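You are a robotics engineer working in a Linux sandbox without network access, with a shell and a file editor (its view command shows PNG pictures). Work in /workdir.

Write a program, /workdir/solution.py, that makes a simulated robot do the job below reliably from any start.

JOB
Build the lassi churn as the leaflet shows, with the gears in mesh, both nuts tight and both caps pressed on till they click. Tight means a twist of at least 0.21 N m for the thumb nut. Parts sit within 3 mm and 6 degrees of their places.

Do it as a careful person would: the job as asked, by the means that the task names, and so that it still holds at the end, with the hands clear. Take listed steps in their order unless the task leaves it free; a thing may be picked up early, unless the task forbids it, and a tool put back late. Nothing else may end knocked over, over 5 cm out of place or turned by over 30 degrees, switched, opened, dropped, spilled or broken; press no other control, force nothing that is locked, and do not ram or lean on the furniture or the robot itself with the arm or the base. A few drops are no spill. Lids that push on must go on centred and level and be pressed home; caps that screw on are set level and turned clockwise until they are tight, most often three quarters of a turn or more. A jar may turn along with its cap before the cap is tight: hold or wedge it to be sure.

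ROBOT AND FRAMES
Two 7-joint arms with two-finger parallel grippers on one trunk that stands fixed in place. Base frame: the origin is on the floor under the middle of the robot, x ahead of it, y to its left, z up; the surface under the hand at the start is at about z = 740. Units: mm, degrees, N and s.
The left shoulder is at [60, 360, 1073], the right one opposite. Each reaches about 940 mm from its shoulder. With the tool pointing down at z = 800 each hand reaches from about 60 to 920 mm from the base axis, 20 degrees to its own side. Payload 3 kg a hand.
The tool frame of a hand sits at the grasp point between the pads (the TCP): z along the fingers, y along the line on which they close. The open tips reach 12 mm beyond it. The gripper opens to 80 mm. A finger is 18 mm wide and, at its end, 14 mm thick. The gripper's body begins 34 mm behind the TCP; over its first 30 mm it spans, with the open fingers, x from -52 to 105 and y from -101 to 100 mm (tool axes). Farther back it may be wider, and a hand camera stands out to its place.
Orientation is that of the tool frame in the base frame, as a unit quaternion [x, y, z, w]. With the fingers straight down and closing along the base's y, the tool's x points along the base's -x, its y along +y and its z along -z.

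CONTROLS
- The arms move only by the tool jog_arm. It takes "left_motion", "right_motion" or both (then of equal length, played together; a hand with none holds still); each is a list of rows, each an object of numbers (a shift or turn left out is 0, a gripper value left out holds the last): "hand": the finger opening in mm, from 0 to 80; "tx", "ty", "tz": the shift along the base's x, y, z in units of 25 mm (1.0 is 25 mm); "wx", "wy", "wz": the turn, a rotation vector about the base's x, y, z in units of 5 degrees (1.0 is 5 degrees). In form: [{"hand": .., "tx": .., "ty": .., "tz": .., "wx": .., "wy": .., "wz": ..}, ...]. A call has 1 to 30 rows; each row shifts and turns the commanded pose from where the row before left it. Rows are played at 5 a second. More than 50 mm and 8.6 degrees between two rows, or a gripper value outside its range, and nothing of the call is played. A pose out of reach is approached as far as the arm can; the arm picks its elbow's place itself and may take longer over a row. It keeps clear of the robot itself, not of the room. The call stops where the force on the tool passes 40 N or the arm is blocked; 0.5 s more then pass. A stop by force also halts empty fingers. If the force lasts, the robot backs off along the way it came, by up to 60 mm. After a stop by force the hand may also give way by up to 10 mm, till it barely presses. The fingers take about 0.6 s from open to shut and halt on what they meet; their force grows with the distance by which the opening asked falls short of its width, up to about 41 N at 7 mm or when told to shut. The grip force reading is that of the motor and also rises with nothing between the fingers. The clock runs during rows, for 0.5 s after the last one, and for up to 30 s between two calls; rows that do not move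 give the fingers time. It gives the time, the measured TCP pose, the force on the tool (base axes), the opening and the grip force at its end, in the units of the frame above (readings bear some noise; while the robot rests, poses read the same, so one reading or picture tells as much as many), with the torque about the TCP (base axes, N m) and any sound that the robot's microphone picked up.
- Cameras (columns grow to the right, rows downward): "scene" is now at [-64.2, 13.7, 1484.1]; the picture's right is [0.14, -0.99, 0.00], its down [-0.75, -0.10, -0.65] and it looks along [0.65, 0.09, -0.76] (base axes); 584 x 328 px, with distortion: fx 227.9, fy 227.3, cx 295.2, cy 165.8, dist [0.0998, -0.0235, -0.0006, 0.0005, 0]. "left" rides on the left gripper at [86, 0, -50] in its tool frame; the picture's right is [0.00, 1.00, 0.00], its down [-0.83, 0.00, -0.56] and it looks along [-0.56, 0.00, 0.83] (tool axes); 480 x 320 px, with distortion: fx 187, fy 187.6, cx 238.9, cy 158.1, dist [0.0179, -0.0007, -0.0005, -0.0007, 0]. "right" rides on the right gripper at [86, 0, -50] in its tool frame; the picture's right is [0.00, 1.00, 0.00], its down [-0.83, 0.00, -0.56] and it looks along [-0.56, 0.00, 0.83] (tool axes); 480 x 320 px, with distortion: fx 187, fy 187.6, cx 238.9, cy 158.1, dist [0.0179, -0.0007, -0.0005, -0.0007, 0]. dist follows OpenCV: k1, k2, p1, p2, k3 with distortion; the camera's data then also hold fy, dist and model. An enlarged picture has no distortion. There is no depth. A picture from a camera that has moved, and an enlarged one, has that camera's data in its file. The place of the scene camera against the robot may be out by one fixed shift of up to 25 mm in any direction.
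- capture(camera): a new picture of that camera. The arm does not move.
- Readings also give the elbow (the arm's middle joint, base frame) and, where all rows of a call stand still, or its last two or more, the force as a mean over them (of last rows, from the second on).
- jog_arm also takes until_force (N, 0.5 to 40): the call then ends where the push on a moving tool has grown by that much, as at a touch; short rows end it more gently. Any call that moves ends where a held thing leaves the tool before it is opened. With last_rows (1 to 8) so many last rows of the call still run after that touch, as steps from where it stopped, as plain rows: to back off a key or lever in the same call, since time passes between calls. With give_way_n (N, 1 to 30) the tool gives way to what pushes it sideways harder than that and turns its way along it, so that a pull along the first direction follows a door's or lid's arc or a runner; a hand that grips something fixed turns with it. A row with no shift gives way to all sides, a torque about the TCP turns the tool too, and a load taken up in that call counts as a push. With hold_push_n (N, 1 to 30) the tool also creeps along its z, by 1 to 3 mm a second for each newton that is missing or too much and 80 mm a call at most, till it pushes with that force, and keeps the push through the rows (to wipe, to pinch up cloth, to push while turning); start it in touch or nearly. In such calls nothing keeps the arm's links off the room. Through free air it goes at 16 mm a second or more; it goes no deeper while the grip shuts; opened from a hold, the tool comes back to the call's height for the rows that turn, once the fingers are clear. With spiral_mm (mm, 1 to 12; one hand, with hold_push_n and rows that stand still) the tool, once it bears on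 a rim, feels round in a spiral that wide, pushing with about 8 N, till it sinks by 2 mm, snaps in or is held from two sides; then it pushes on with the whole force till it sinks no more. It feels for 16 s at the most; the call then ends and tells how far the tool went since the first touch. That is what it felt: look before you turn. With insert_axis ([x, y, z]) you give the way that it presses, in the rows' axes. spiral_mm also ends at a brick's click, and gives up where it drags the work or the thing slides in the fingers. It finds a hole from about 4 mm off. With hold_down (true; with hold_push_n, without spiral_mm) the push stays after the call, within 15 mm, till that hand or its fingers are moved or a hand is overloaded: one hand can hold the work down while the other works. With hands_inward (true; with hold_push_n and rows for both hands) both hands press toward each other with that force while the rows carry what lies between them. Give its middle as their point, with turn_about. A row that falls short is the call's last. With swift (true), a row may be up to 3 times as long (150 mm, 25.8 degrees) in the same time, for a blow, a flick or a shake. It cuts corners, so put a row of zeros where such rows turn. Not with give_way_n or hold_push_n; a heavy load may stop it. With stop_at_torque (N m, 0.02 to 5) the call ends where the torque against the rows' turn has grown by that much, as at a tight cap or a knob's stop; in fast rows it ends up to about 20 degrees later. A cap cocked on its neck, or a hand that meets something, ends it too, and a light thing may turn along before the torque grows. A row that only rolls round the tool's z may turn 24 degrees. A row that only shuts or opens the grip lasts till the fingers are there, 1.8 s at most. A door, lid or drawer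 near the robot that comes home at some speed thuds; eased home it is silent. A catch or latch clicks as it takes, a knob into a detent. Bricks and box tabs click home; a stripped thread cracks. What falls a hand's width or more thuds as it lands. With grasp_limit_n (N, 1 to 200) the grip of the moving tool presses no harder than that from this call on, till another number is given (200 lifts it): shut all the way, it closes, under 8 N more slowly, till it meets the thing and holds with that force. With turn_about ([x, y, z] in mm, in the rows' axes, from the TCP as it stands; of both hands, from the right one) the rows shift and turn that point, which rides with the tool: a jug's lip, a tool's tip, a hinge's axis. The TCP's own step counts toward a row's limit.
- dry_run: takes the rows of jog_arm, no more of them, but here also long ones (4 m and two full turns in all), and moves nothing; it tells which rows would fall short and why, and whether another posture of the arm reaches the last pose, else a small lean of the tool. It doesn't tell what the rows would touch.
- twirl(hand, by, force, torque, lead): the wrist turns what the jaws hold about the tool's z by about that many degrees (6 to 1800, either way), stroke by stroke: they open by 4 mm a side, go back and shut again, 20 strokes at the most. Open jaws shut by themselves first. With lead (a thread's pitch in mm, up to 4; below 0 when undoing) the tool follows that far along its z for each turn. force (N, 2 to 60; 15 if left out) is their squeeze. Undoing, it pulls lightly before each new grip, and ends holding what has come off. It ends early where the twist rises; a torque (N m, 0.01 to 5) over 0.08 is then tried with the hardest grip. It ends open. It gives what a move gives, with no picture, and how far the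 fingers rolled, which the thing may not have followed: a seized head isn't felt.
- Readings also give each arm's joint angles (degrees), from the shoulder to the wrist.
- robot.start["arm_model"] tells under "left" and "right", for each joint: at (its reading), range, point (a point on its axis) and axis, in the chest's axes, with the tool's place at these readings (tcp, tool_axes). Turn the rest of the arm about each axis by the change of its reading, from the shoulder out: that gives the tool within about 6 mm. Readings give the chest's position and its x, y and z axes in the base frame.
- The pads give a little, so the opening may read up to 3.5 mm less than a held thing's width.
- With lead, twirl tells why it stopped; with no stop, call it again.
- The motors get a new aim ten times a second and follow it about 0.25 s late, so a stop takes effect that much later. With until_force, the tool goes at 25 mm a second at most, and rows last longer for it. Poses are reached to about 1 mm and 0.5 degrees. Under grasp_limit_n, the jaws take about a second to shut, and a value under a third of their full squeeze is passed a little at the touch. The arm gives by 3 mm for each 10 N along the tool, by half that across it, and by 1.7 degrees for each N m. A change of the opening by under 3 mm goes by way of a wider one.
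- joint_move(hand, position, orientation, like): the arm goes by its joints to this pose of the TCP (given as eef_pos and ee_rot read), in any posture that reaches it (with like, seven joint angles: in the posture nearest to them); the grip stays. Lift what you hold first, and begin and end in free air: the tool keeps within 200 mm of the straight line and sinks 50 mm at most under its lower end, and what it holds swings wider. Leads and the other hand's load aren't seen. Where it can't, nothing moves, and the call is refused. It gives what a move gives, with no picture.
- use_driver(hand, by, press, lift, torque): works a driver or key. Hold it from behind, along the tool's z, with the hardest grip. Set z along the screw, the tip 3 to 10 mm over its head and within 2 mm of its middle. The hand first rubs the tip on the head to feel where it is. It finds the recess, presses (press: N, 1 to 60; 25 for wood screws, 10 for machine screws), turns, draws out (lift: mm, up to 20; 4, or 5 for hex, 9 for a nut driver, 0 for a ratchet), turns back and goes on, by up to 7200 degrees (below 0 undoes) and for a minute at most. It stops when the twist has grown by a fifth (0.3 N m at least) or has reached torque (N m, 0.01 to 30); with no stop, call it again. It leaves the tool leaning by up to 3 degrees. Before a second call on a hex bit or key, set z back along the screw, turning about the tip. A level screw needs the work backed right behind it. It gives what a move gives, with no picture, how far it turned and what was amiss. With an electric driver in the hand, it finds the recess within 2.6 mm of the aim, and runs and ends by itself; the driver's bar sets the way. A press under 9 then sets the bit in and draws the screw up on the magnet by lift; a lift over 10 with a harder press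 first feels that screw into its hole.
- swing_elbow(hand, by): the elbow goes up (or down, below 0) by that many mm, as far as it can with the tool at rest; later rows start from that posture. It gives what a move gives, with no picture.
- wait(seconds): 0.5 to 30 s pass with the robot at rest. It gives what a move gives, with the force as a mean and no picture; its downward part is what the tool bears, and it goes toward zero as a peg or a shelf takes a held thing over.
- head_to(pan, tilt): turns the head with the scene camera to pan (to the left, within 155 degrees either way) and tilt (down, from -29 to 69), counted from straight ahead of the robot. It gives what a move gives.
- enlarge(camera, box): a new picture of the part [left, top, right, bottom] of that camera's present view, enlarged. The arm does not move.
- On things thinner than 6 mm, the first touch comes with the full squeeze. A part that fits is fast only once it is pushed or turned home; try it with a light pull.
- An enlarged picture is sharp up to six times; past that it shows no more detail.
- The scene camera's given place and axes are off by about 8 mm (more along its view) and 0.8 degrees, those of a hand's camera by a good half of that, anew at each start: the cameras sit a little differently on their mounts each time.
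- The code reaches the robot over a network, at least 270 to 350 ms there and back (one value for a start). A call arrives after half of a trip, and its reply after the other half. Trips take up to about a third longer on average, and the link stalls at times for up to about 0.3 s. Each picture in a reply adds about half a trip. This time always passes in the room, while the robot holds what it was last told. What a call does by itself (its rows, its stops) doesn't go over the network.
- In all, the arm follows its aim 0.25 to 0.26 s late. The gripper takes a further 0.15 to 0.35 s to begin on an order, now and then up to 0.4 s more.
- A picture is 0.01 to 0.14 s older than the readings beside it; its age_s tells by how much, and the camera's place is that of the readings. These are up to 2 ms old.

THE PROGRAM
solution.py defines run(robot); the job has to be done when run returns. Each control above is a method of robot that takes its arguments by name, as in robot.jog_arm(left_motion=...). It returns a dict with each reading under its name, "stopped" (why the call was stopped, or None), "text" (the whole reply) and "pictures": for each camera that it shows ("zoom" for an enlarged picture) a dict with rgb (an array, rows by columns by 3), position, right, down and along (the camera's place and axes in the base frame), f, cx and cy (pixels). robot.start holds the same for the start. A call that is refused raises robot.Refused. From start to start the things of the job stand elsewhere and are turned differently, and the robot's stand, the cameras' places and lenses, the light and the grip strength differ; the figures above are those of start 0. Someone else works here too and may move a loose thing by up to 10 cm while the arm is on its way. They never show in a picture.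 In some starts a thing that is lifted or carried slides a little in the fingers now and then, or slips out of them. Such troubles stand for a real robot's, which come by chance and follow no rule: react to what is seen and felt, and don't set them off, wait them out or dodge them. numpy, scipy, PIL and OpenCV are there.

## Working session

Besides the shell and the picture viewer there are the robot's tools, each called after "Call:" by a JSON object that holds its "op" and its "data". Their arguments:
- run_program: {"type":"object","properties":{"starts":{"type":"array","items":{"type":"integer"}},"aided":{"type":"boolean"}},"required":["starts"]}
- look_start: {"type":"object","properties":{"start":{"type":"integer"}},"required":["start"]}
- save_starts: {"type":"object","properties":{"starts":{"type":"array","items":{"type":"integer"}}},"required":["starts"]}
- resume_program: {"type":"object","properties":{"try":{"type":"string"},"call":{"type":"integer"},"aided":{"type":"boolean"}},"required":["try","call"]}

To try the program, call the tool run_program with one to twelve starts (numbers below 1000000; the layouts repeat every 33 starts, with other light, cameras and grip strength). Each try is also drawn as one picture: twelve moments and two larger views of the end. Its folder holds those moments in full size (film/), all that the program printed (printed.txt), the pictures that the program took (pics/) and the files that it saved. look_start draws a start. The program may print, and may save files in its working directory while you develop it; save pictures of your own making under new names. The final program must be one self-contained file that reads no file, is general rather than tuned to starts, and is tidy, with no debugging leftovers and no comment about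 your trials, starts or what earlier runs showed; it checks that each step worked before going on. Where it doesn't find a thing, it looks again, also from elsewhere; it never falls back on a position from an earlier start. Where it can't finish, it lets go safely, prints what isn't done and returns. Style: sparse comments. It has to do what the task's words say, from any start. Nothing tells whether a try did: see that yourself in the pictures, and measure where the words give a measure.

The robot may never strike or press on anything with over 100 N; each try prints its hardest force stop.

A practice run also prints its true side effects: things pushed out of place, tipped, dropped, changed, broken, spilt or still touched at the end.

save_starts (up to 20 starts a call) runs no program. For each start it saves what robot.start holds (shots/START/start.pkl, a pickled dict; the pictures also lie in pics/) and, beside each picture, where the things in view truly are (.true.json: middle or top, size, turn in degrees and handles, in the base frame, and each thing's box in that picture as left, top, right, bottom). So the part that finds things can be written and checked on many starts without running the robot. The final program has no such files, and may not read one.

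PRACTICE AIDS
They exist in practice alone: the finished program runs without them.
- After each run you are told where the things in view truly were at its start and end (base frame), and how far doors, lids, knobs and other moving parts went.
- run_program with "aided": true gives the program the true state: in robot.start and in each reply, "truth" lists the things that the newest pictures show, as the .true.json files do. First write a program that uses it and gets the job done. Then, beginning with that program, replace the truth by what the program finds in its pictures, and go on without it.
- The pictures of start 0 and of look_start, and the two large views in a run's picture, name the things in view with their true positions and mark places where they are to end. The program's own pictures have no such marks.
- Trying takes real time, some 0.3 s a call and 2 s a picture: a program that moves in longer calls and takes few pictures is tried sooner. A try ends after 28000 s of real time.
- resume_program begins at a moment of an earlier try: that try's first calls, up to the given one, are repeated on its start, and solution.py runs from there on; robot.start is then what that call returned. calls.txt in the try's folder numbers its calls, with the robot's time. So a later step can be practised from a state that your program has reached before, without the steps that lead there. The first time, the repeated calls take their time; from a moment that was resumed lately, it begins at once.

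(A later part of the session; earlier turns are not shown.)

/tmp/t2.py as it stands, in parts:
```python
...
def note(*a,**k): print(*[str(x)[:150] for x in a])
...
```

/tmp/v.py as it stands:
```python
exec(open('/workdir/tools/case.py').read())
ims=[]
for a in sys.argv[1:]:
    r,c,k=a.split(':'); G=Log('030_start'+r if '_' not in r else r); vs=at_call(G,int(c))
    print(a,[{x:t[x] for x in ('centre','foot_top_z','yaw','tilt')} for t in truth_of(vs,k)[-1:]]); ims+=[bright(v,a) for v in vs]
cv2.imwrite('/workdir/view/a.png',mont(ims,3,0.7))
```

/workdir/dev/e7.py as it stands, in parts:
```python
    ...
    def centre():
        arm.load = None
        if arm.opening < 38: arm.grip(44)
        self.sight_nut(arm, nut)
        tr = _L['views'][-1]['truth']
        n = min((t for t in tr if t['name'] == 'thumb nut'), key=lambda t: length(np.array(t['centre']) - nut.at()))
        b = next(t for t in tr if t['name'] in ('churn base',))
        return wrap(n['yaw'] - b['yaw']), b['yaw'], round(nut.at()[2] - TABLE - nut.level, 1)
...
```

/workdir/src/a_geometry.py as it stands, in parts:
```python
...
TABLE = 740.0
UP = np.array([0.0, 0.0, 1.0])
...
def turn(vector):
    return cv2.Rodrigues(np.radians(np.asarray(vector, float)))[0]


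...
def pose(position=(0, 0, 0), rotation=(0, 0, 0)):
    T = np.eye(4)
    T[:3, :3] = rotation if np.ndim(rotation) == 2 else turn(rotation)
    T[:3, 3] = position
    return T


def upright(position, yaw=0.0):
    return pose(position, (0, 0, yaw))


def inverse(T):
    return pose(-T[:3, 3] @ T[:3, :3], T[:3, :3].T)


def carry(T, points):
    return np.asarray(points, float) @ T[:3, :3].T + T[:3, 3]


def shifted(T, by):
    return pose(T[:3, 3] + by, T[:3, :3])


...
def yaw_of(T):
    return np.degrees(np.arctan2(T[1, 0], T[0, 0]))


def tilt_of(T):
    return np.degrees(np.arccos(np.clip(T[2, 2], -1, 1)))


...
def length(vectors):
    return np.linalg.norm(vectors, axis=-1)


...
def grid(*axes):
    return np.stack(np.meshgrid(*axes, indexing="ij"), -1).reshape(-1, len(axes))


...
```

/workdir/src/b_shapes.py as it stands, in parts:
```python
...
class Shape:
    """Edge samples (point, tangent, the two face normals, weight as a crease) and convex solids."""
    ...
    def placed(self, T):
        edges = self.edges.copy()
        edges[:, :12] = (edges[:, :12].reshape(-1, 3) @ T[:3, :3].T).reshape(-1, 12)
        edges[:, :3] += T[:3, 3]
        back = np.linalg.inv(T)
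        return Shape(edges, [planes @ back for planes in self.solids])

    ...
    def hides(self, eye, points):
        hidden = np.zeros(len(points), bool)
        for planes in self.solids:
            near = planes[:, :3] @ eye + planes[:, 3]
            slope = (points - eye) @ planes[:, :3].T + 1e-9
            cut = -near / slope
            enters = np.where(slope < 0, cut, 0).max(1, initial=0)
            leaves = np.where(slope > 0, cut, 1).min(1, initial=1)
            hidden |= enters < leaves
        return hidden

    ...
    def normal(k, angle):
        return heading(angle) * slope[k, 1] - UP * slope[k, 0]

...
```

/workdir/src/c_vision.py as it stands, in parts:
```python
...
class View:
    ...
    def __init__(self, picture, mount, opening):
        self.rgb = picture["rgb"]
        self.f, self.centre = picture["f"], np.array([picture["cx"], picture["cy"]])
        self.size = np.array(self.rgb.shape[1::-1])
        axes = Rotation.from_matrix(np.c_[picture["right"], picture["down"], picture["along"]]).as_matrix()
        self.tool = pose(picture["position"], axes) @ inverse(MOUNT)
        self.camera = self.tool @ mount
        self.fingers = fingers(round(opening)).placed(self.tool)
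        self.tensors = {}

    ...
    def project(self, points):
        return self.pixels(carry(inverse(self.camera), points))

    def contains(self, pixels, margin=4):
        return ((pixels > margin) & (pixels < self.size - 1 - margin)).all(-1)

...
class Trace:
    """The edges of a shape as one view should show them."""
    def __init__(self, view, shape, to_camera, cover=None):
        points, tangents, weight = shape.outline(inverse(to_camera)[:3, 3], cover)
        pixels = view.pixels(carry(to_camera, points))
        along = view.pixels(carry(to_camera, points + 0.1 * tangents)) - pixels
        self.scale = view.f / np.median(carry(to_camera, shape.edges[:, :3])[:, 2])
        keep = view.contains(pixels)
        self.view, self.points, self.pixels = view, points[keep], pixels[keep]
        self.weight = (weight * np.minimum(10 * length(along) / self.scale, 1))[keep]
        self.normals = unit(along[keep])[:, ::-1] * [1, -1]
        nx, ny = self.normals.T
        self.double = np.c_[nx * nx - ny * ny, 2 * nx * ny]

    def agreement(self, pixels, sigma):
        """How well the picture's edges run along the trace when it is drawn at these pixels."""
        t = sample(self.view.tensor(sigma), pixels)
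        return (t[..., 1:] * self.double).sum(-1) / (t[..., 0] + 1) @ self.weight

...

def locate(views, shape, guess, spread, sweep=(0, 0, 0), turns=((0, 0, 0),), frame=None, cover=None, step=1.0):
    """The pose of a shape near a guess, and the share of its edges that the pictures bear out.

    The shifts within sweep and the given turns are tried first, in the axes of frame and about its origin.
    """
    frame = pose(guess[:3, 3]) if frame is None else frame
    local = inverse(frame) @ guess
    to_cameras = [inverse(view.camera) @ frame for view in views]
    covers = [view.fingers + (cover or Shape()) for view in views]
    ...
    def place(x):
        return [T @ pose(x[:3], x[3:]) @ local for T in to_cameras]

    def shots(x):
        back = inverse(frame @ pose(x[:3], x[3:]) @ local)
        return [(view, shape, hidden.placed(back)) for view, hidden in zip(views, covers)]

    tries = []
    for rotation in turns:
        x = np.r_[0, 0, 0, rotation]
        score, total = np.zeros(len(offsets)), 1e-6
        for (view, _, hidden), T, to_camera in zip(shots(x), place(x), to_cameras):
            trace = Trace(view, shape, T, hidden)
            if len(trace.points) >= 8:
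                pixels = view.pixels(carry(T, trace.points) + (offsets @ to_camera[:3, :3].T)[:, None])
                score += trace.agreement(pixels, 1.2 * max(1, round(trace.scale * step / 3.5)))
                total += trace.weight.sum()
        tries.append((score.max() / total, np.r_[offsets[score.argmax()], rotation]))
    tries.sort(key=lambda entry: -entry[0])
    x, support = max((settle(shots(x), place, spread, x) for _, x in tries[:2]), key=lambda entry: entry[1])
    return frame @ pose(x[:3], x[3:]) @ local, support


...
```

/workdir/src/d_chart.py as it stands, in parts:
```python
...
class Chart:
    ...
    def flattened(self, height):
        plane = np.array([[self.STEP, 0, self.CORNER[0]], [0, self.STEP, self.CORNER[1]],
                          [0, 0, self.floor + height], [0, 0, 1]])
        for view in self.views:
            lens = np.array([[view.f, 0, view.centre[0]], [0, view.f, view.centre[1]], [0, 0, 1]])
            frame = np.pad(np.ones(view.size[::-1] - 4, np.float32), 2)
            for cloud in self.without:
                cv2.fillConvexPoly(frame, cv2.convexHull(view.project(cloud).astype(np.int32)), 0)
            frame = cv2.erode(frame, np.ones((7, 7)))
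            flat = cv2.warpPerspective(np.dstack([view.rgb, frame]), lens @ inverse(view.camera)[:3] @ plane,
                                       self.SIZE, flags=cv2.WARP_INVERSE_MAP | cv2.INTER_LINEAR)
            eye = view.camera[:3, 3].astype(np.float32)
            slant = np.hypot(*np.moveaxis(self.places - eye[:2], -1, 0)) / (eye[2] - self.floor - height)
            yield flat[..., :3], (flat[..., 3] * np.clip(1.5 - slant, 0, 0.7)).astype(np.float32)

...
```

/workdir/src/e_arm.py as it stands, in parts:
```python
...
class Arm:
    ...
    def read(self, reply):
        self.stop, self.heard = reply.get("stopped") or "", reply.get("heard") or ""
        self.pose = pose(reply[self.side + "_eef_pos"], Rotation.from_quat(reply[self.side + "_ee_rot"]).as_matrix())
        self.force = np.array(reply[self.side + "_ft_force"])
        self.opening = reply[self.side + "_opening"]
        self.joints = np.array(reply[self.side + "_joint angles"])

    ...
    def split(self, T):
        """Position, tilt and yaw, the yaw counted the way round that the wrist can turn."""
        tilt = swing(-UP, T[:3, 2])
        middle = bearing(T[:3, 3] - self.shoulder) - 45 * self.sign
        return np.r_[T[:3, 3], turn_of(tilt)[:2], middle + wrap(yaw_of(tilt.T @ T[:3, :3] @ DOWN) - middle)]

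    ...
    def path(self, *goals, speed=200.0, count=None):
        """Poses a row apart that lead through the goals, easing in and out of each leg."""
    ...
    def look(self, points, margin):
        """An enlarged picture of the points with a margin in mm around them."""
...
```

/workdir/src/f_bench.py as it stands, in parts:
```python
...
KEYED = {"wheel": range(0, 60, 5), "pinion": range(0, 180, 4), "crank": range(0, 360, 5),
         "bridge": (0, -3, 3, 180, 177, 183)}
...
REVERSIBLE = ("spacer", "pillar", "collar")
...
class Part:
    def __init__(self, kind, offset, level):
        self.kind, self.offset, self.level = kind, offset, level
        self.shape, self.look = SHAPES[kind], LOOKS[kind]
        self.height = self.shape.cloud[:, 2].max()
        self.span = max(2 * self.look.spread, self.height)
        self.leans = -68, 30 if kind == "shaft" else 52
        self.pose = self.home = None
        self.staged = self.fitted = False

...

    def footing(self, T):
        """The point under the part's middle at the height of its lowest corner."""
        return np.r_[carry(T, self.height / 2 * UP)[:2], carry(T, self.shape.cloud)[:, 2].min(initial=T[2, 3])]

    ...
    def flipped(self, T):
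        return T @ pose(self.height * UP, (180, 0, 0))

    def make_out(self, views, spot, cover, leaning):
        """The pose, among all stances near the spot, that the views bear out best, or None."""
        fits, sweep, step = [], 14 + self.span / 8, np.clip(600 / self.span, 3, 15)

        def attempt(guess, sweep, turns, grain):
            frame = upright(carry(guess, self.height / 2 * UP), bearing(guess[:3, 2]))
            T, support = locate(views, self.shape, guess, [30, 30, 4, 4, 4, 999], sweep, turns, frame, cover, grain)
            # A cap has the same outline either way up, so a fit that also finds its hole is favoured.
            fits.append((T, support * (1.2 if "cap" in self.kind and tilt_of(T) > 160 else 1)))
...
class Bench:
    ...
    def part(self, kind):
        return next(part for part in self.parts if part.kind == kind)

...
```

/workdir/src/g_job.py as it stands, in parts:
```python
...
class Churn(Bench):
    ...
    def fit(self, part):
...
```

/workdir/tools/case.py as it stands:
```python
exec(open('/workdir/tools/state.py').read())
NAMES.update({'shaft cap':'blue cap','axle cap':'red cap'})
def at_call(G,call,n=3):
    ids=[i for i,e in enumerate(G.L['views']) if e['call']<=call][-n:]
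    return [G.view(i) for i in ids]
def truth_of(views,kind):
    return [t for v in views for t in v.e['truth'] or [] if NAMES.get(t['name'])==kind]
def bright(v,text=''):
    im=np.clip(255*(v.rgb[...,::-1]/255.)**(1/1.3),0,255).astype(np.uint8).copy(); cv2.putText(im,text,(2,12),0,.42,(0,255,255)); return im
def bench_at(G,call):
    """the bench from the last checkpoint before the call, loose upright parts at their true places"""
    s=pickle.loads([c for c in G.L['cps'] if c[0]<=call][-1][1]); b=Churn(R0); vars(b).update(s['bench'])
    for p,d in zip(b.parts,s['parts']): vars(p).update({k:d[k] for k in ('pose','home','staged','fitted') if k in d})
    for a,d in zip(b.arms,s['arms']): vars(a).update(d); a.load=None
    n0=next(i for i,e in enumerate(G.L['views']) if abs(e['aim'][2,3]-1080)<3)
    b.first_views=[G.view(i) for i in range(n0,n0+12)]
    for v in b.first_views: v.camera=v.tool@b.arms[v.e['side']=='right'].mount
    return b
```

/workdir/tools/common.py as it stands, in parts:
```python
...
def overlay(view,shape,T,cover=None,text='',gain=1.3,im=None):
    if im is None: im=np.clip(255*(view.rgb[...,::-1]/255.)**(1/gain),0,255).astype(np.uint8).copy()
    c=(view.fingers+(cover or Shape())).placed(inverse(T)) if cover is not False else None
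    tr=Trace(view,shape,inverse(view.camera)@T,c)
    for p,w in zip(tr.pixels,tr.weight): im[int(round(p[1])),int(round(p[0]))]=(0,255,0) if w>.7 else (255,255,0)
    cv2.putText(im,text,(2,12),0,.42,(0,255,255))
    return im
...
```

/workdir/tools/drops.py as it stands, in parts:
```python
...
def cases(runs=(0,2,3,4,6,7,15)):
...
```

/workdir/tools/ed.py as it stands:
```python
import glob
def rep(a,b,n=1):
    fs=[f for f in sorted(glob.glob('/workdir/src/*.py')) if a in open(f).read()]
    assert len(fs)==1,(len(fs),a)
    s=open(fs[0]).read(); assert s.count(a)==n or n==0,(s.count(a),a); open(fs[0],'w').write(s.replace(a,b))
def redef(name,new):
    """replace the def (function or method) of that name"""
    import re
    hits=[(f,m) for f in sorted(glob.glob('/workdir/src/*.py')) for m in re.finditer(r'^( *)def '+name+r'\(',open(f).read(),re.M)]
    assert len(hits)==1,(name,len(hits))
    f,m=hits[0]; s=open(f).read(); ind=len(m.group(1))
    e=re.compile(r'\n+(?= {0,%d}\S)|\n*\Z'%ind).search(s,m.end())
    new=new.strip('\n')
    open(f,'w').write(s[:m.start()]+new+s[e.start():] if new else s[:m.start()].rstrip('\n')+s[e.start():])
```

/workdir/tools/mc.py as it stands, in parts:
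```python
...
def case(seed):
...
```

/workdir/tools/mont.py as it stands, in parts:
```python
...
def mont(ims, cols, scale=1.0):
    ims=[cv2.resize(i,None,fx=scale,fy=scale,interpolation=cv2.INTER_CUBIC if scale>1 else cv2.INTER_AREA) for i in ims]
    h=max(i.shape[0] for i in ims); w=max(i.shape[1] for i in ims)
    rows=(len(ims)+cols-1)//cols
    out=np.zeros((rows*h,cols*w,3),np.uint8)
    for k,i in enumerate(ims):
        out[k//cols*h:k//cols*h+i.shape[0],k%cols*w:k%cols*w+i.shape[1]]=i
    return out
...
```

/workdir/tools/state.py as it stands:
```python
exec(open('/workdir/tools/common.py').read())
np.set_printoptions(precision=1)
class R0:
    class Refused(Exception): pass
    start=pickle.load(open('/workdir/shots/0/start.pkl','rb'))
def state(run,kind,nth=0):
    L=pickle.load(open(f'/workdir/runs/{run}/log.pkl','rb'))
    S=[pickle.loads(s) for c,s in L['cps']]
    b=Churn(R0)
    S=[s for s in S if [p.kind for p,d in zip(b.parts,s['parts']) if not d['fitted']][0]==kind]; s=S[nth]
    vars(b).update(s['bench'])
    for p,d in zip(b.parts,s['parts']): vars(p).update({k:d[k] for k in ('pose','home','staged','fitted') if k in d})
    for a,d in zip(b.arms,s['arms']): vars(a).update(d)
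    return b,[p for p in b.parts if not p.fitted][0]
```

View /workdir/view/a.png

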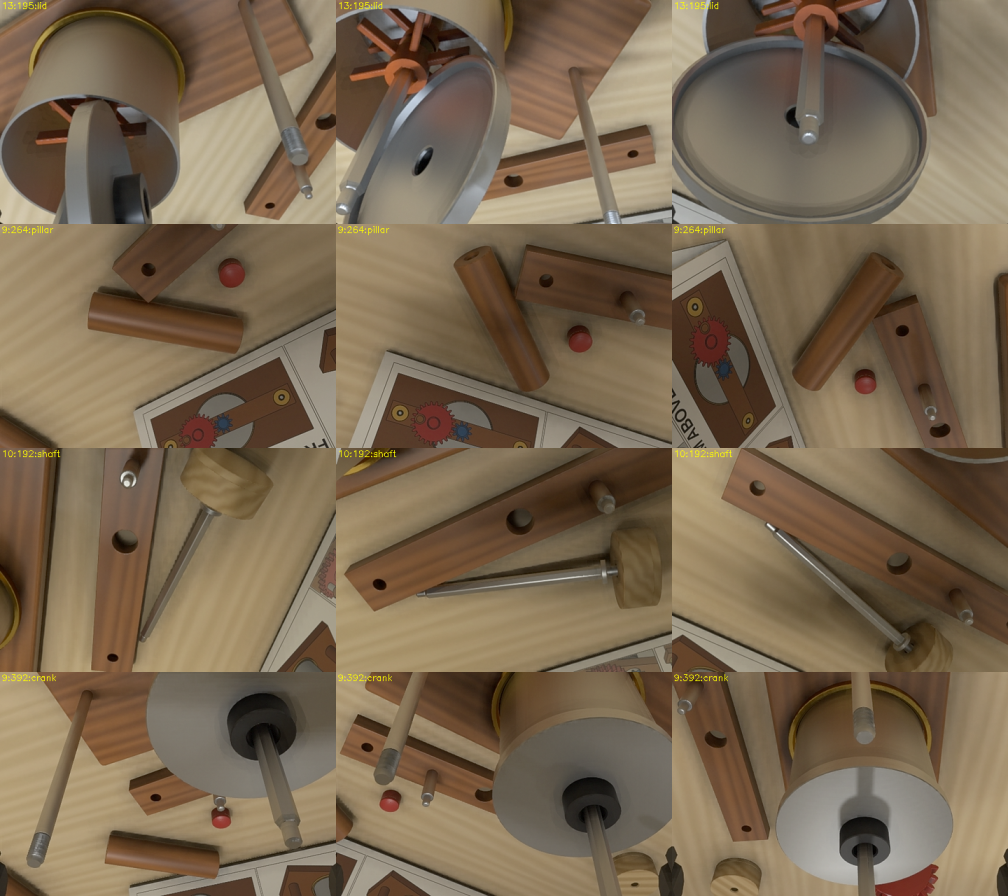

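```bash
cd /workdir && for s in 5 10 14; do echo == $s; grep -E "DROP|made out bush|rake bush|touch|drawn|grasp bush|TROUBLE" runs/030_start$s/notes.txt | awk '/DROP bush/{on=1} /DROP crank/{on=0} on' | sed 's/  */ /g; s/\[(.*//; s/stopped in row.*/STOP/; s/array//' | cut -c1-130 | head -19; done; python3 /tmp/v.py 5:431:bush 10:376:bush
```

```text
== 5
[404 1247s] DROP bush [691.1 -6.5 974.6] 1
[404 1247s] TROUBLE the test drop bush
[430 1296s] made out bush [869. -10.1 740.7] 91 
[430 1296s] rake bush 145.92094301907304 ('right', 'press', np.int64(80), ([871.7, -57.5, 776.5, 6.8, -38.4, 190. ])) [-0.5 -0.9 0
[432 1312s] touch [ 0.2 -0.3 1. ] [-0.2 1. 2.7] 79.9 
[433 1317s] drawn [-26.6 -47.6 -16.6] [ 0.2 -0.6 0. ] 79.9 
[441 1335s] made out bush [873.1 -62.9 739.5] 59 
[441 1335s] TROUBLE no hand can get at the bush
[469 1398s] made out bush [867.3 -17. 740.7] 75 
[469 1398s] rake bush 130.93845313079066 ('right', 'press', np.int64(80), ([870.7, -64.5, 777.2, 6.8, -38.4, 190. ])) [-0.5 -0.9 0
[471 1415s] touch [-0.6 0.8 1. ] [-1.4 -0.1 2. ] 79.9 
[472 1420s] drawn [-27.3 -46.6 -19.3] [-0.3 0.4 0.2] 79.9 
[480 1438s] made out bush [873.9 -61.9 735.9] 119 
[480 1438s] TROUBLE no hand can get at the bush
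[506 1497s] made out bush [866.8 -20.4 740.5] 76 
[506 1497s] rake bush 126.89966090948691 ('right', 'press', np.int64(80), ([869.7, -68.7, 777.2, 6.8, -38.4, 190. ])) [-0.5 -0.9 0
[510 1516s] touch [0.3 0.4 0.8] [0.8 0.1 4. ] 79.9 
[511 1520s] drawn [-27. -47.4 -18.5] [0.3 0.1 0.5] 79.9 
[519 1539s] made out bush [875. -53.1 733.7] 118 
== 10
[351 1028s] DROP bush [ 810. -244.6 975.4] 8
[351 1028s] TROUBLE the test drop bush
[376 1074s] made out bush [742.7 120.2 737. ] 64 
[382 1097s] made out bush [719.4 17.6 731.1] 68 
[382 1097s] rake bush 72.83815044016487 ('left', 'press', np.int64(80), ([740.7, 66.9, 776.1, 0. , 0. , -20. ])) [0.8 0.6 0. ]
[384 1125s] touch [-1.7 -0.8 0.2] [ 0. 0.3 -0.4] 79.5 
[385 1129s] drawn [ 40.3 35.3 -17.2] [-0.3 -0.4 -0.5] 79.5 
[392 1142s] made out bush [747. 69.2 744.4] 73 
[392 1142s] TROUBLE no hand can get at the bush
[422 1208s] made out bush [754.3 106.3 741.7] 70 
[428 1228s] made out bush [756.8 107.1 738. ] 102 
[434 1248s] made out bush [730.2 38.6 739.9] 64 
[440 1270s] made out bush [514.5 21.7 852.7] 112 
[446 1291s] made out bush [612.3 -7.7 845.9] 48 
[474 1355s] made out bush [ 945. -197.8 742.2] 89 
[480 1376s] made out bush [720.2 17.8 730.2] 105 
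[486 1398s] made out bush [752. 92.5 738.8] 70 
[495 1429s] made out bush [565.2 87.2 851.5] 90 
[501 1451s] made out bush [530. 59. 839.6] 114 
== 14
[202 474s] DROP bush [790.7 77.3 954.7] 3
[202 474s] TROUBLE the test drop bush
[232 529s] made out bush [732.2 210. 740.1] 75 
[232 529s] rake bush 15.985286910947554 ('left', 'pinch', 44, ([ 732.2, 210. , 755. , 0. , 0. , -150. ])) [0.2 1. 0. ]
[236 553s] touch [-2.3 -0.4 0.4] [0.6 0.1 0.1] 18.8 
[237 558s] drawn [ 8.7 54.7 0.8] [-0.5 -0.2 -0.1] 18.8 
[244 571s] made out bush [745. 263.4 740.1] 75 
[244 571s] TROUBLE no hand can get at the bush
[244 571s] grasp bush left [741.6 269.3 758.7 -10.3 -6.1 -59.5] 23 45 46 STAGE 75.5
[246 578s] grasp bush left [741.7 269.3 758.7 -10.3 -6.1 -59.2] 23 45 46 STAGE 76.9
[249 583s] TROUBLE the fingers met something on their way to the bush
[250 587s] grasp bush left [742.6 267.5 758.9 0. 0. -59.3] 23 45 42 STAGE 97.4
[252 589s] grasp bush left [741.9 268.4 758.9 -2.6 -1.5 -59.1] 23 45 43 STAGE 97.9
[255 595s] TROUBLE the fingers met something on their way to the bush
[256 599s] grasp bush left [743.8 265.4 758.4 18. 10.8 -59.2] 23 45 35 STAGE 100.8
[258 602s] grasp bush left [743.7 265.8 758.4 18. 10.8 -59.1] 23 45 35 STAGE 100.0
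[274 635s] made out bush [436.8 23.1 740.5] 75 
[274 635s] grasp bush right [436.2 32.6 757.5 -35.9 -2.3 93.7] 23 45 4 STAGE 44.3
[277 647s] grasp bush right [435.2 31.3 757.5 -35.9 -2.3 93.7] 23 45 4 STAGE 41.0
5:431:bush [{'centre': [868.0, -11.0, 751.0], 'foot_top_z': [735.0, 768.0], 'yaw': -132.0, 'tilt': 90}]
10:376:bush [{'centre': [944.0, -495.0, 752.0], 'foot_top_z': [743.0, 762.0], 'yaw': -92.0, 'tilt': 180}]
```

```bash
cd /workdir && for s in 18:shaft 5:bridge 13:collar; do k=${s#*:}; echo == $s; grep -E "DROP|made out $k|rake $k|drawn|grasp $k|TROUBLE|set down $k" runs/030_start${s%:*}/notes.txt | awk -v k="DROP $k" '/DROP/{on=0} $0~k{on=1} on' | sed 's/  */ /g; s/\[(.*//; s/stopped in row.*/STOP/; s/array//' | cut -c1-120 | head -22; done
```

```text
== 18:shaft
[73 137s] DROP shaft [ 644.4 75. 1070.8] 7
[73 137s] TROUBLE the test drop shaft
[104 187s] made out shaft [927.8 143.4 734.4] 78 
[112 220s] made out shaft [654.3 39.9 757.5] 90 
[112 220s] rake shaft 62.52245516152196 ('left', 'press', np.int64(80), ([644.4, 149.1, 784.9, 0. , 0. , 0. ])) [1. 0. 0
[115 259s] drawn [ 54.6 -0.4 -12.9] [-0.1 0.3 0.3] 79.9 
[122 272s] made out shaft [664.4 38.1 757.6] 91 
[122 272s] TROUBLE no hand can get at the shaft
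[122 272s] grasp shaft left [675.4 -18.7 771.7 8.8 1.7 -79. ] 8.6 30.6 86 STAGE 197.8
[124 283s] grasp shaft left [675.8 -18.7 771.7 8.8 1.8 -78.6] 8.6 30.6 86 STAGE 197.9
[127 291s] TROUBLE the fingers met something on their way to the shaft
[128 294s] grasp shaft right [676.2 -21.5 771.7 8.8 1.7 -79.1] 8.6 30.6 86 STAGE 212.7
[131 305s] grasp shaft right [674.2 -20. 772. 11.8 2.2 -79.5] 8.6 30.6 85 STAGE 204.3
[136 316s] TROUBLE the fingers met something on their way to the shaft
[137 320s] grasp shaft left [676.3 -20.7 771.7 8.8 1.7 -79. ] 8.6 30.6 86 STAGE 253.9
[140 331s] grasp shaft left [675.5 -18.4 771.7 8.8 1.7 -78.8] 8.6 30.6 86 STAGE 248.5
[143 338s] TROUBLE the fingers met something on their way to the shaft
[144 342s] grasp shaft right [675.7 -21.3 771.7 8.8 1.7 -79.1] 8.6 30.6 86 STAGE 261.0
[147 353s] grasp shaft right [674.8 -19.6 771.7 8.8 1.7 -79.2] 8.6 30.6 86 STAGE 255.5
[150 361s] TROUBLE the fingers met something on their way to the shaft
[151 364s] rake shaft 64.6674076650278 ('left', 'press', np.int64(80), ([653.5, 144.7, 785. , 0. , 0. , 0. ])) [1. 0. 0.
[155 398s] drawn [ 56.1 -0.2 -14.2] [0. 0.7 0. ] 80.0 
== 5:bridge
[240 485s] DROP bridge [745.4 -3.6 984. ] 4
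[240 485s] TROUBLE the test drop bridge
[268 539s] made out bridge [830.7 -35.9 738.5] 89 
[268 539s] rake bridge 65.59814815615852 ('right', 'press', np.int64(80), ([768.5, -64.7, 788.4, 0. , 0. , 120. ])) [-0.
[272 588s] drawn [-51.9 18.9 -2.5] [2.5 1.2 0. ] 80.2 
[281 607s] made out bridge [765.7 -55.4 729.4] 114 
[281 607s] TROUBLE no hand can get at the bridge
[281 607s] rake bridge 45.57809366838366 ('right', 'hook', 0, ([ 764. , -111.8, 776.1, 0. , 0. , 80. ])) [0.2 1. 0. ]
[284 648s] drawn [ 8.9 54. -0.2] [0. 0.1 0.2] 0.1 
[291 662s] made out bridge [796. -41.3 739.1] 0 
[291 662s] TROUBLE no hand can get at the bridge
[291 662s] grasp bridge left [ 779.1 6.7 773.8 1. -5.9 -170.8] 10 32 (0, -6, 0, 80) 57.7
[294 704s] grasp bridge left [ 777.6 6. 773.8 -0.1 -6. -180.6] 10 32 (0, -6, 0, 70) 55.3
== 13:collar
[331 717s] DROP collar [609.9 151. 964. ] 5
[331 717s] TROUBLE the test drop collar
[357 762s] made out collar [646.9 167.3 734.6] 90 
[357 762s] rake collar 95.56823954464193 ('left', 'press', np.int64(80), ([665. , 119.8, 775.1, 0. , 0. , 20. ])) [1. 0.
[365 796s] made out collar [656.2 163.9 737.5] 91 
[365 796s] TROUBLE no hand can get at the collar
[395 853s] made out collar [642.8 165.2 739.1] 90 
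[395 853s] rake collar 98.9378511190198 ('left', 'press', np.int64(80), ([ 652.4, 115.3, 775.1, 0. , 0. , -170. ])) [1. 
[404 893s] made out collar [642.4 166.1 740. ] 0 
[404 893s] TROUBLE no hand can get at the collar
[404 893s] grasp collar left [ 640. 144.2 756.4 2.6 23.9 -186.2] 24 80 (0, 24, 0, 0) STAGE 130.8
[437 964s] made out collar [638.2 158.9 740.4] 90 
[443 978s] made out collar [635. 171.4 763.4] 90 
[443 978s] grasp collar left [640.2 171.6 779.9 -2.2 48. 2.6] 24 46 104 STAGE 61.9
[445 983s] grasp collar left [640.5 170.7 779.9 -2.2 47.9 2.7] 24 46 104 STAGE 61.4
[451 993s] set down collar [579.4 418.4 744.5] 16 [577.7 421.2 754.8 -21.8 -13.8 -57.8] 22.9
[461 1016s] made out collar [581.9 415. 740.1] 0 
[461 1016s] grasp collar left [581.8 415. 754.2 0. 0. -36. ] 24 46 (0, 0, 0, 0) 0.9
[463 1022s] grasp collar left [581.8 415.1 754.2 0. 0. -36. ] 24 46 (0, 0, 0, 0) 0.9
[470 1036s] set down collar [580. 417.5 740. ] 0 [580.1 417.4 754.1 -0.1 -0.2 -36. ] 0.1
```

```bash
cd /workdir && cat > tools/mkcases.py <<'E'
exec(open('/workdir/tools/case.py').read())
import re
out=[]
for d in sorted(glob.glob('/workdir/runs/019*')+glob.glob('/workdir/runs/02[1-689]*')+glob.glob('/workdir/runs/03*')):
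    if not os.path.exists(d+'/notes.txt'): continue
    N=[l for l in open(d+'/notes.txt') if 'made out' in l]
    if not N: continue
    G=Log(d)
    for l in N:
        call=int(l[1:].split()[0]); kind=l.split('made out ')[1].split(' [')[0]
        ids=[i for i,e in enumerate(G.L['views']) if e['call']<=call]
        F=[f for f in G.fits if len(f['views'])==3 and f['views'][-1]>=ids[-2] and f['views'][-1]<=ids[-1]]
        if not F: continue
        p=Part(kind,0,0); spot=p.footing(F[0]['guess']); best=max(F,key=lambda f:f['s'])
        tr=[t for i in F[0]['views'] for t in G.L['views'][i]['truth'] or [] if NAMES.get(t['name'])==kind and length(np.array(t['centre'][:2])-spot[:2])<55]
        out.append(dict(run=os.path.basename(d),call=call,kind=kind,views=F[0]['views'],spot=spot,cover=F[0]['cover'],T=best['T'],s=best['s'],truth=tr[-1] if tr else None))
pickle.dump(out,open('/workdir/view/cases.pkl','wb'))
from collections import Counter
print(len(out),Counter((c['kind']) for c in out if c['s']>.5 or c['truth']))
for i,c in enumerate(out):
    if c['truth'] and c['s']<.55: print(i,c['run'],c['call'],c['kind'],round(c['s'],2),np.array(c['truth']['centre'])-c['spot'],c['truth']['tilt'])
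E
python3 tools/mkcases.py
```

```text
407 Counter({'shaft': 64, 'pillar': 52, 'bush': 27, 'bridge': 24, 'nut': 24, 'crank': 21, 'collar': 14, 'lid': 9, 'wheel': 9, 'red cap': 8, 'pinion': 8, 'spacer': 6, 'pot': 6, 'blue cap': 5})
14 022_start14 100 shaft 0.42 [ 4.   0.5 15. ] 99
16 022_start14 135 shaft 0.42 [ 4.   0.5 15. ] 99
20 022_start14 311 nut 0.35 [-7.5 -6.  16. ] 119
21 022_start14 317 nut 0.32 [ 7.5  9.  16. ] 119
23 022_start14 352 nut 0.41 [-3.   4.5 16. ] 119
24 022_start14 358 nut 0.27 [-10.5 -15.   -6. ] 119
26 022_start14 392 nut 0.35 [-7.5 -6.  16. ] 119
27 022_start14 398 nut 0.32 [ 7.5  9.  16. ] 119
29 022_start14 434 nut 0.37 [-7.5 -6.  16. ] 119
30 022_start14 440 nut 0.34 [ 7.5  9.  16. ] 119
32 022_start14 477 nut 0.34 [-1.5  6.  16. ] 119
41 022_start17 127 shaft 0.44 [-1.  3.  4.] 92
54 022_start2 94 shaft 0.47 [ 0.  9. 15.] 99
57 022_start2 283 shaft 0.53 [1. 1. 6.] 91
58 022_start2 359 shaft 0.53 [-1. -1.  6.] 91
62 022_start3 115 shaft 0.51 [ 0. -3.  6.] 92
74 022_start4 94 shaft 0.49 [-2.5 -1.  15. ] 99
75 022_start4 113 shaft 0.51 [4. 0. 6.] 91
88 022_start6 94 shaft 0.48 [ 4.5 -5.5 15. ] 99
90 022_start6 150 shaft 0.45 [-2.  1.  6.] 92
106 022_start7 223 shaft 0.52 [ 0.  -1.5  6. ] 92
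107 022_start7 263 shaft 0.47 [0.  1.5 6. ] 92
110 022_start7 399 pillar 0.39 [-15.  -12.5  66. ] 178
112 022_start7 411 pillar 0.22 [-37.5  17.5  66. ] 178
113 022_start7 438 pillar 0.5 [-18. -14.  66.] 178
114 022_start7 467 pillar 0.34 [-15.  -12.5  66. ] 178
116 022_start7 479 pillar 0.23 [-37.5  17.5  66. ] 178
117 022_start7 508 pillar 0.44 [-18.  -15.5  66. ] 178
119 022_start7 524 pillar 0.24 [-48.   7.  66.] 178
121 023_start35 116 shaft 0.52 [0.  1.5 6. ] 91
173 023_start47 94 shaft 0.32 [ -1.5 -47.   19. ] 101
249 030_start1 638 crank 0.27 [-16. -28.  23.] 121
250 030_start1 644 crank 0.15 [ 41.   30.5 -89. ] 121
251 030_start1 650 crank 0.19 [  2.   39.5 -89. ] 121
255 030_start1 696 crank 0.17 [-14.5 -29.5  23. ] 121
258 030_start1 717 crank 0.16 [ 29.   30.5 -89. ] 121
264 030_start10 192 shaft 0.54 [ 0.5 10.  15. ] 98
267 030_start10 225 shaft 0.55 [-32.1 -28.8  15. ] 98
271 030_start10 269 shaft 0.55 [-33.8 -29.6  14. ] 98
292 030_start13 195 lid 0.18 [-14.  -31.5  29. ] 94
297 030_start13 252 lid 0.42 [40.  19.5 29. ] 94
301 030_start13 365 collar 0.4 [-11.9   1.7  34. ] 90
304 030_start13 437 collar 0.42 [-13.   16.5  34. ] 90
307 030_start13 516 crank 0.19 [-5.   6.5 37. ] 18
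308 030_start13 522 crank 0.2 [ -5. -25.  37.] 18
309 030_start13 528 crank 0.16 [ 2.5 36.5 37. ] 18
312 030_start13 567 crank 0.2 [-5. -4. 37.] 18
313 030_start13 573 crank 0.2 [ -3.5 -35.5  37. ] 18
314 030_start13 579 crank 0.24 [-3.5 27.5 37. ] 18
329 030_start14 364 crank 0.19 [ 18.5 -43.5  20. ] 127
342 030_start18 162 shaft 0.28 [-20.2   7.1 -11.6] 92
362 030_start5 281 bridge 0.45 [  6.9 -25.2  31. ] 41
365 030_start5 441 bush 0.42 [19.3 30.2 11. ] 75
367 030_start5 480 bush 0.33 [20.5 33.2 10. ] 75
369 030_start5 519 bush 0.33 [18.8 32.3 10. ] 75
371 030_start5 558 bush 0.16 [42.2  7.9 11. ] 75
373 030_start5 597 bush 0.19 [38.5  6.8 11. ] 75
375 030_start5 634 bush 0.21 [40.6 -3.5 10. ] 75
377 030_start5 673 bush 0.14 [41.6 -5.4 10. ] 75
```

```bash
cd /workdir && cat > tools/beam.py <<'E'
exec(open('/workdir/tools/case.py').read())
C=pickle.load(open('/workdir/view/cases.pkl','rb'))
def scan(views, shape, T, offsets, covers, step):
    score, total = np.zeros(len(offsets)), 1e-6
    for view, cover in zip(views, covers):
        to_camera = inverse(view.camera)
        trace = Trace(view, shape, to_camera @ T, cover and cover.placed(inverse(T)))
        if len(trace.points) >= 8:
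            pixels = view.pixels(np.float32(carry(to_camera @ T, trace.points)) + np.float32(offsets @ to_camera[:3, :3].T)[:, None])
            score += trace.agreement(pixels, 1.2 * max(1, round(trace.scale * step / 3.5)))
            total += trace.weight.sum()
    return score.max() / total ** P['pw'], offsets[score.argmax()]
P=dict(n=400,pw=0.7,g=12,thin=500,keep=16,kids=10)
def beam(part,views,spot,cover):
    rng=np.random.default_rng(0); mid=part.height/2*UP
    thin=Shape(rng.permutation(part.shape.edges)[:P['thin']],part.shape.solids)
    poses=[pose(rotation=R) for R in Rotation.random(P['n'],0).as_matrix()]
    poses=[shifted(T,spot-part.footing(T)) for T in poses]
    step=1.5+part.span/P['g']/2; sweep=18+part.span/5; angle=12
    offsets=grid(*[np.arange(-sweep,sweep+1,step)]*2,(-22,-11,0,11,22) if spot[2]>TABLE else (0,11,22))
    keep=P['keep']; log=[]
    for level in range(5):
        sc=[(s,shifted(T,o)) for T in poses for s,o in [scan(views,thin,T,offsets,[cover if level else None]*3,step)]]
        sc.sort(key=lambda e:-e[0]); best=[T for s,T in sc[:keep]]; log.append((round(sc[0][0],1),[round(tilt_of(T)) for T in best[:3]]))
        poses=best+[pose(carry(T,mid),turn(rng.normal(0,angle,3))@T[:3,:3])@upright(-mid,(k%2)*(level<3)*rng.uniform(0,360)) for T in best for k in range(P['kids']*P['keep']//keep)]
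        step=max(step*0.65,1); angle*=0.6; keep=max(keep*2//3,2); offsets=step*grid(*[range(-2,3)]*3)
    fits=[locate(views,part.shape,T,[9,9,9,6,6,6],(2,2,2),frame=pose(carry(T,mid)),cover=cover) for T in best[:3]]
    return max(fits,key=lambda f:f[1])+(log,)
if __name__=='__main__':
    ims=[]
    for a in sys.argv[1:]:
        if '=' in a: k,v=a.split('='); P[k]=eval(v); continue
        c=C[int(a)]; G=Log(c['run']); vs=[G.view(i) for i in c['views']]; p=Part(c['kind'],0,0); t=time.time(); cov=Shape((),c['cover'])
        T,s,log=beam(p,vs,c['spot'],cov); tr=c['truth']
        print(a,c['kind'],'old',round(c['s'],2),'new',round(s,2),round(tilt_of(T)),'true',tr and tr['tilt'],tr and round(length(carry(T,p.height/2*UP)-tr['centre'])),f'{time.time()-t:.0f}s',log[0],log[-1],flush=True)
        ims.append(overlay(vs[1],p.shape,T,cov,a))
    cv2.imwrite('/workdir/view/a.png',mont(ims,3,.7))
E
export OMP_NUM_THREADS=1; python3 tools/beam.py 20 249 307 329 292 > /tmp/b1 & python3 tools/beam.py 110 301 362 365 14 41 > /tmp/b2; wait; cat /tmp/b1 /tmp/b2 | sed 's/np.float64//g'
```

```text
20 nut old 0.35 new 0.81 119 true 119 1 20s ((1.9), [118, 128, 129]) ((3.7), [118, 117])
249 crank old 0.27 new 0.64 121 true 121 1 19s ((0.8), [91, 69, 94]) ((3.1), [121, 120])
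307 crank old 0.19 new 0.77 18 true 18 1 14s ((0.8), [14, 21, 116]) ((3.4), [19, 19])
329 crank old 0.19 new 0.15 82 true 127 26 12s ((0.7), [70, 87, 130]) ((0.9), [83, 85])
292 lid old 0.18 new 0.77 93 true 94 1 11s ((1.2), [160, 103, 98]) ((3.2), [93, 94])
110 pillar old 0.39 new 0.84 178 true 178 1 7s ((2.0), [2, 172, 171]) ((3.3), [178, 178])
301 collar old 0.4 new 0.6 78 true 90 53 15s ((1.8), [58, 70, 115]) ((2.5), [79, 79])
362 bridge old 0.45 new 0.42 169 true 41 40 17s ((1.8), [139, 165, 48]) ((2.9), [171, 170])
365 bush old 0.42 new 0.5 122 true 75 43 18s ((1.8), [63, 113, 62]) ((2.4), [121, 122])
14 shaft old 0.42 new 0.64 99 true 99 1 7s ((1.6), [93, 88, 79]) ((3.1), [100, 99])
41 shaft old 0.44 new 0.37 84 true 92 22 9s ((2.0), [84, 94, 73]) ((2.5), [84, 83])
```

```bash
cd /workdir && export OMP_NUM_THREADS=1; python3 -m cProfile -s tottime tools/beam.py 249 301 365 362 41 329 | grep -vE "^$" | head -26 | cut -c1-130
```

```text
249 crank old 0.27 new 0.64 121 true 121 1 16s (np.float64(0.8), [91, 69, 94]) (np.float64(3.1), [121, 120])
301 collar old 0.4 new 0.6 78 true 90 53 15s (np.float64(1.8), [58, 70, 115]) (np.float64(2.5), [79, 79])
365 bush old 0.42 new 0.5 122 true 75 43 18s (np.float64(1.8), [63, 113, 62]) (np.float64(2.4), [121, 122])
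362 bridge old 0.45 new 0.42 169 true 41 40 14s (np.float64(1.8), [139, 165, 48]) (np.float64(2.9), [171, 170])
41 shaft old 0.44 new 0.37 84 true 92 22 9s (np.float64(2.0), [84, 94, 73]) (np.float64(2.5), [84, 83])
329 crank old 0.19 new 0.15 82 true 127 26 12s (np.float64(0.7), [70, 87, 130]) (np.float64(0.9), [83, 85])
         9887612 function calls (9871176 primitive calls) in 84.900 seconds
   Ordered by: internal time
   ncalls  tottime  percall  cumtime  percall filename:lineno(function)
  1436359   22.828    0.000   22.828    0.000 {method 'reduce' of 'numpy.ufunc' objects}
    31836   12.728    0.000   23.254    0.001 b_shapes.py:35(hides)
    59033   11.813    0.000   11.813    0.000 c_vision.py:28(pixels)
    19197    9.517    0.000    9.517    0.000 {remap}
     6432    8.862    0.001   82.111    0.013 beam.py:3(scan)
    19037    8.226    0.000   32.172    0.002 c_vision.py:67(agreement)
    19518    1.129    0.000   24.743    0.001 b_shapes.py:46(outline)
      184    0.859    0.005    0.859    0.005 {GaussianBlur}
    19518    0.791    0.000   28.989    0.001 c_vision.py:55(__init__)
    34808    0.565    0.000    0.761    0.000 _index_tricks_impl.py:344(__getitem__)
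    12274    0.521    0.000    0.809    0.000 b_shapes.py:13(placed)
    88145    0.484    0.000    0.505    0.000 a_geometry.py:57(carry)
    19203    0.397    0.000    0.397    0.000 {built-in method numpy.ascontiguousarray}
    19610    0.288    0.000    0.288    0.000 {method 'partition' of 'numpy.ndarray' objects}
    19610    0.253    0.000    1.303    0.000 _function_base_impl.py:4025(_median)
    50555    0.233    0.000    0.595    0.000 _linalg.py:2623(norm)
   626477    0.227    0.000    5.226    0.000 {method 'max' of 'numpy.ndarray' objects}
```

View /workdir/view/a.png

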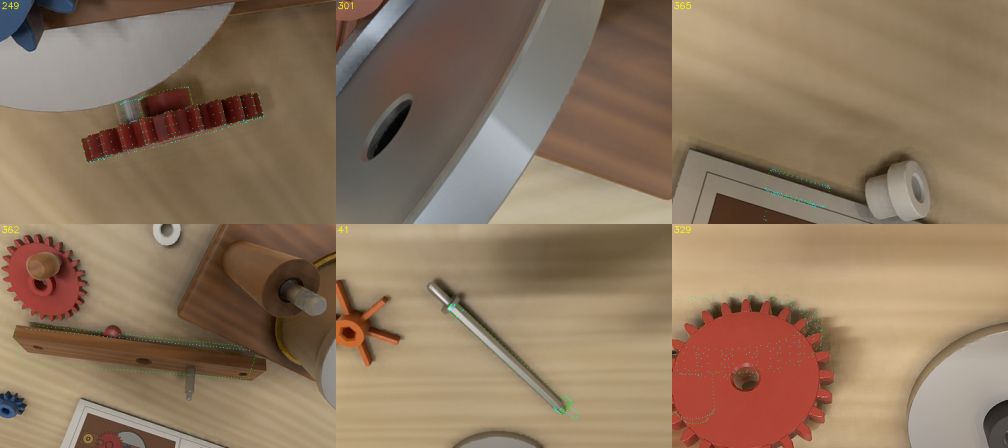

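```bash
cd /workdir && python3 - <<'E'
exec(open('tools/ed.py').read())
rep('''            near = planes[:, :3] @ eye + planes[:, 3]
            slope = (points - eye) @ planes[:, :3].T + 1e-9
            cut = -near / slope
            enters = np.where(slope < 0, cut, 0).max(1, initial=0)
            leaves = np.where(slope > 0, cut, 1).min(1, initial=1)
''','''            slope = planes[:, :3] @ rays + 1e-9
            cut = -(planes[:, :3] @ eye + planes[:, 3])[:, None] / slope
            enters = np.where(slope < 0, cut, 0).max(0, initial=0)
            leaves = np.where(slope > 0, cut, 1).min(0, initial=1)
''')
rep("        hidden = np.zeros(len(points), bool)\n","        hidden, rays = np.zeros(len(points), bool), (points - eye).T\n")
rep('''        self.size = np.array(self.rgb.shape[1::-1])
''','''        self.lens = np.array([[self.f, 0, self.centre[0], 0], [0, self.f, self.centre[1], 0], [0, 0, 1, 0]])
        self.size = np.array(self.rgb.shape[1::-1])
''')
rep('''            lens = np.array([[view.f, 0, view.centre[0]], [0, view.f, view.centre[1]], [0, 0, 1]])
''','')
rep("lens @ inverse(view.camera)[:3] @ plane","view.lens @ inverse(view.camera) @ plane")
rep("        return (t[..., 1:] * self.double).sum(-1) / (t[..., 0] + 1) @ self.weight","        return (t[..., 1] * self.double[:, 0] + t[..., 2] * self.double[:, 1]) / (t[..., 0] + 1) @ self.weight")
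rep("        self.double = np.c_[nx * nx - ny * ny, 2 * nx * ny]","        self.double = np.float32([nx * nx - ny * ny, 2 * nx * ny]).T")
rep('''def locate(views''','''def scan(views, covers, shape, T, offsets, step):
    """How much of a shape's outline the pictures show at each offset from a pose, and how much they should."""
    score, total = np.zeros(len(offsets)), 1e-6
    for view, cover in zip(views, covers):
        to_camera = inverse(view.camera) @ T
        trace = Trace(view, shape, to_camera, cover.placed(inverse(T)))
        if len(trace.points) >= 8:
            points = np.tile(np.float32(offsets @ T[:3, :3]), len(trace.points)) + np.float32(trace.points).ravel()
            pixels = cv2.perspectiveTransform(points.reshape(len(offsets), -1, 3), view.lens @ to_camera)
            score += trace.agreement(pixels, 1.2 * max(1, round(trace.scale * step / 3.5)))
            total += trace.weight.sum()
    return score, total


def locate(views''')
rep('''        x = np.r_[0, 0, 0, rotation]
        score, total = np.zeros(len(offsets)), 1e-6
        for (view, _, hidden), T, to_camera in zip(shots(x), place(x), to_cameras):
            trace = Trace(view, shape, T, hidden)
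            if len(trace.points) >= 8:
                pixels = view.pixels(carry(T, trace.points) + (offsets @ to_camera[:3, :3].T)[:, None])
                score += trace.agreement(pixels, 1.2 * max(1, round(trace.scale * step / 3.5)))
                total += trace.weight.sum()
''','''        T = frame @ pose(rotation=rotation) @ local
        score, total = scan(views, covers, shape, T, offsets @ frame[:3, :3].T, step)
''')
rep('''    def footing(self, T):
        """The point under the part's middle at the height of its lowest corner."""
        return np.r_[carry(T, self.height / 2 * UP)[:2],''','''    def footing(self, T):
        """The point under the part's middle at the height of its lowest corner."""
        return np.r_[carry(T, self.middle)[:2],''')
rep('''        self.span = max(2 * self.look.spread, self.height)
''','''        self.middle, self.span = self.height / 2 * UP, max(2 * self.look.spread, self.height)
''')
redef('make_out','''
    def variants(self, T, angle, count, chance):
        """Poses near this one, some of them also spun about the part's length or turned end for end."""
        axis = np.eye(3)[0 if self.kind == "bridge" else 2]
        for k in range(count):
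            spun = pose(axis * chance.normal(0, self.span ** 2 / 2500), axis * chance.uniform(0, 360))
            change = spun if k % 2 else pose(rotation=180 * np.eye(3)[chance.integers(3)] * (k % 8 == 0))
            yield T @ pose(self.middle, chance.normal(0, angle, 3)) @ change @ pose(-self.middle)

    def make_out(self, views, spot, cover):
        """The pose near the spot, whichever way up, that the views bear out best, and its support."""
        chance = np.random.default_rng(0)
        rough = Shape(chance.permutation(self.shape.edges)[:500], self.shape.solids)
        level = [turn((0, 0, yaw)) @ turn((tilt, 0, 0)) for tilt in (0, 90, 180)
                 for yaw in np.arange(0, 360, 700 / self.span if tilt == 90 or self.kind in KEYED else 360)]
        poses = [pose(rotation=R) for R in [*level, *Rotation.random(300, chance).as_matrix()]]
        poses = [shifted(T, spot - self.footing(T)) for T in poses]
        step, angle, hidden = min(2 + self.span / 24, 7), min(12, 1000 / self.span), Shape()
        offsets = grid(step * np.arange(-8, 9), step * np.arange(-8, 9), np.arange(-22 * (spot[2] > TABLE + 9), 23, 11))
        for keep in (16, 10, 6, 4, 3):
            ranked = []
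            for T in poses:
                score, total = scan(views, [hidden] * len(views), rough, T, offsets, step)
                ranked.append((score.max() / total ** 0.6, shifted(T, offsets[score.argmax()])))
            best = [T for _, T in sorted(ranked, key=lambda entry: -entry[0])[:keep]]
            poses = [*best, *(other for T in best for other in self.variants(T, angle, 130 // keep, chance))]
            step, angle, hidden = max(0.65 * step, 1), 0.6 * angle, cover
            offsets = step * grid(*[range(-2, 3)] * 3)
        fits = []
        for T in [*best, self.flipped(best[0])]:
            middle = carry(T, [self.middle])
            if sum(view.contains(view.project(middle), 25) & ~cover.hides(view.camera[:3, 3], middle) for view in views) > 1:
                T, support = locate(views, self.shape, T, [9, 9, 9, 6, 6, 6], (3, 3, 3), frame=pose(middle[0]), cover=cover)
                # A cap has the same outline either way up, so a fit that also finds its hole is favoured.
                fits.append((T, support * (1.2 if "cap" in self.kind and tilt_of(T) > 160 else 1)))
        T, support = max(fits, key=lambda fit: fit[1], default=(best[0], 0))
        note('made out', self.kind, self.footing(T), round(tilt_of(T)), [(round(tilt_of(T)), round(float(s), 2)) for T, s in fits])  #D
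        if tilt_of(T) < 4:
            T = upright(T[:3, 3], yaw_of(T))
        gap = self.footing(T)[2] - TABLE
        return shifted(T, -gap * (gap < 2.5) * UP), support
''')
E
cat > tools/beam.py <<'E'
exec(open('/workdir/tools/case.py').read())
C=pickle.load(open('/workdir/view/cases.pkl','rb')); ims=[]
for a in sys.argv[1:]:
    c=C[int(a)]; G=Log(c['run']); vs=[G.view(i) for i in c['views']]; p=Part(c['kind'],0,0); t=time.time(); cov=Shape((),c['cover'])
    T,s=p.make_out(vs,c['spot'],cov); tr=c['truth']; d=length(carry(T,p.middle)-carry(c['T'],p.middle)); same=d<3 and (T[:3,2]@c['T'][:3,2]>.98 or p.kind in REVERSIBLE and T[:3,2]@c['T'][:3,2]<-.98)
    print(a,c['kind'],round(c['s'],2),'>',round(s,2),'same' if same else f"DIFF {tilt_of(c['T']):.0f}>{tilt_of(T):.0f} true {tr and (tr['tilt'],round(length(carry(T,p.middle)-tr['centre'])))}",f'{time.time()-t:.0f}s',flush=True)
    ims.append(overlay(vs[1],p.shape,T,cov,a))
cv2.imwrite('/workdir/view/a.png',mont(ims[:12],3,.7))
E
cat > tools/beam2 <<'E'
#!/bin/bash
cd /workdir; export OMP_NUM_THREADS=1; a=(); b=(); i=0; for x in "$@"; do if ((i++%2)); then a+=($x); else b+=($x); fi; done
python3 tools/beam.py ${a[@]} > /tmp/b1 2>&1 & python3 tools/beam.py ${b[@]} > /tmp/b2 2>&1; wait; sort -n /tmp/b1 /tmp/b2
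E
chmod +x tools/beam2; tools/beam2 20 249 307 329 292 110 301 362 365 14 41 173 342 309 255 90
```

```text
14 shaft 0.42 > 0.63 same 3s
20 nut 0.35 > 0.81 DIFF 91>120 true (119, 1) 6s
41 shaft 0.44 > 0.58 DIFF 91>92 true (92, 1) 4s
90 shaft 0.45 > 0.65 same 4s
110 pillar 0.39 > 0.83 DIFF 1>178 true (178, 1) 3s
173 shaft 0.32 > 0.7 DIFF 96>101 true (101, 1) 3s
249 crank 0.27 > 0.52 DIFF 116>59 true (121, 45) 10s
255 crank 0.17 > 0.66 DIFF 107>121 true (121, 17) 8s
292 lid 0.18 > 0 DIFF 9>94 true (94, 1) 6s
301 collar 0.4 > 0 DIFF 91>102 true (90, 44) 4s
307 crank 0.19 > 0.58 DIFF 8>18 true (18, 1) 8s
309 crank 0.16 > 0.52 DIFF 105>18 true (18, 1) 6s
329 crank 0.19 > 0.14 DIFF 98>60 true (127, 99) 7s
342 shaft 0.28 > 0.61 DIFF 95>92 true (92, 1) 5s
362 bridge 0.45 > 0.47 DIFF 114>169 true (41, 10) 10s
365 bush 0.42 > 0.49 DIFF 59>123 true (75, 38) 5s
```

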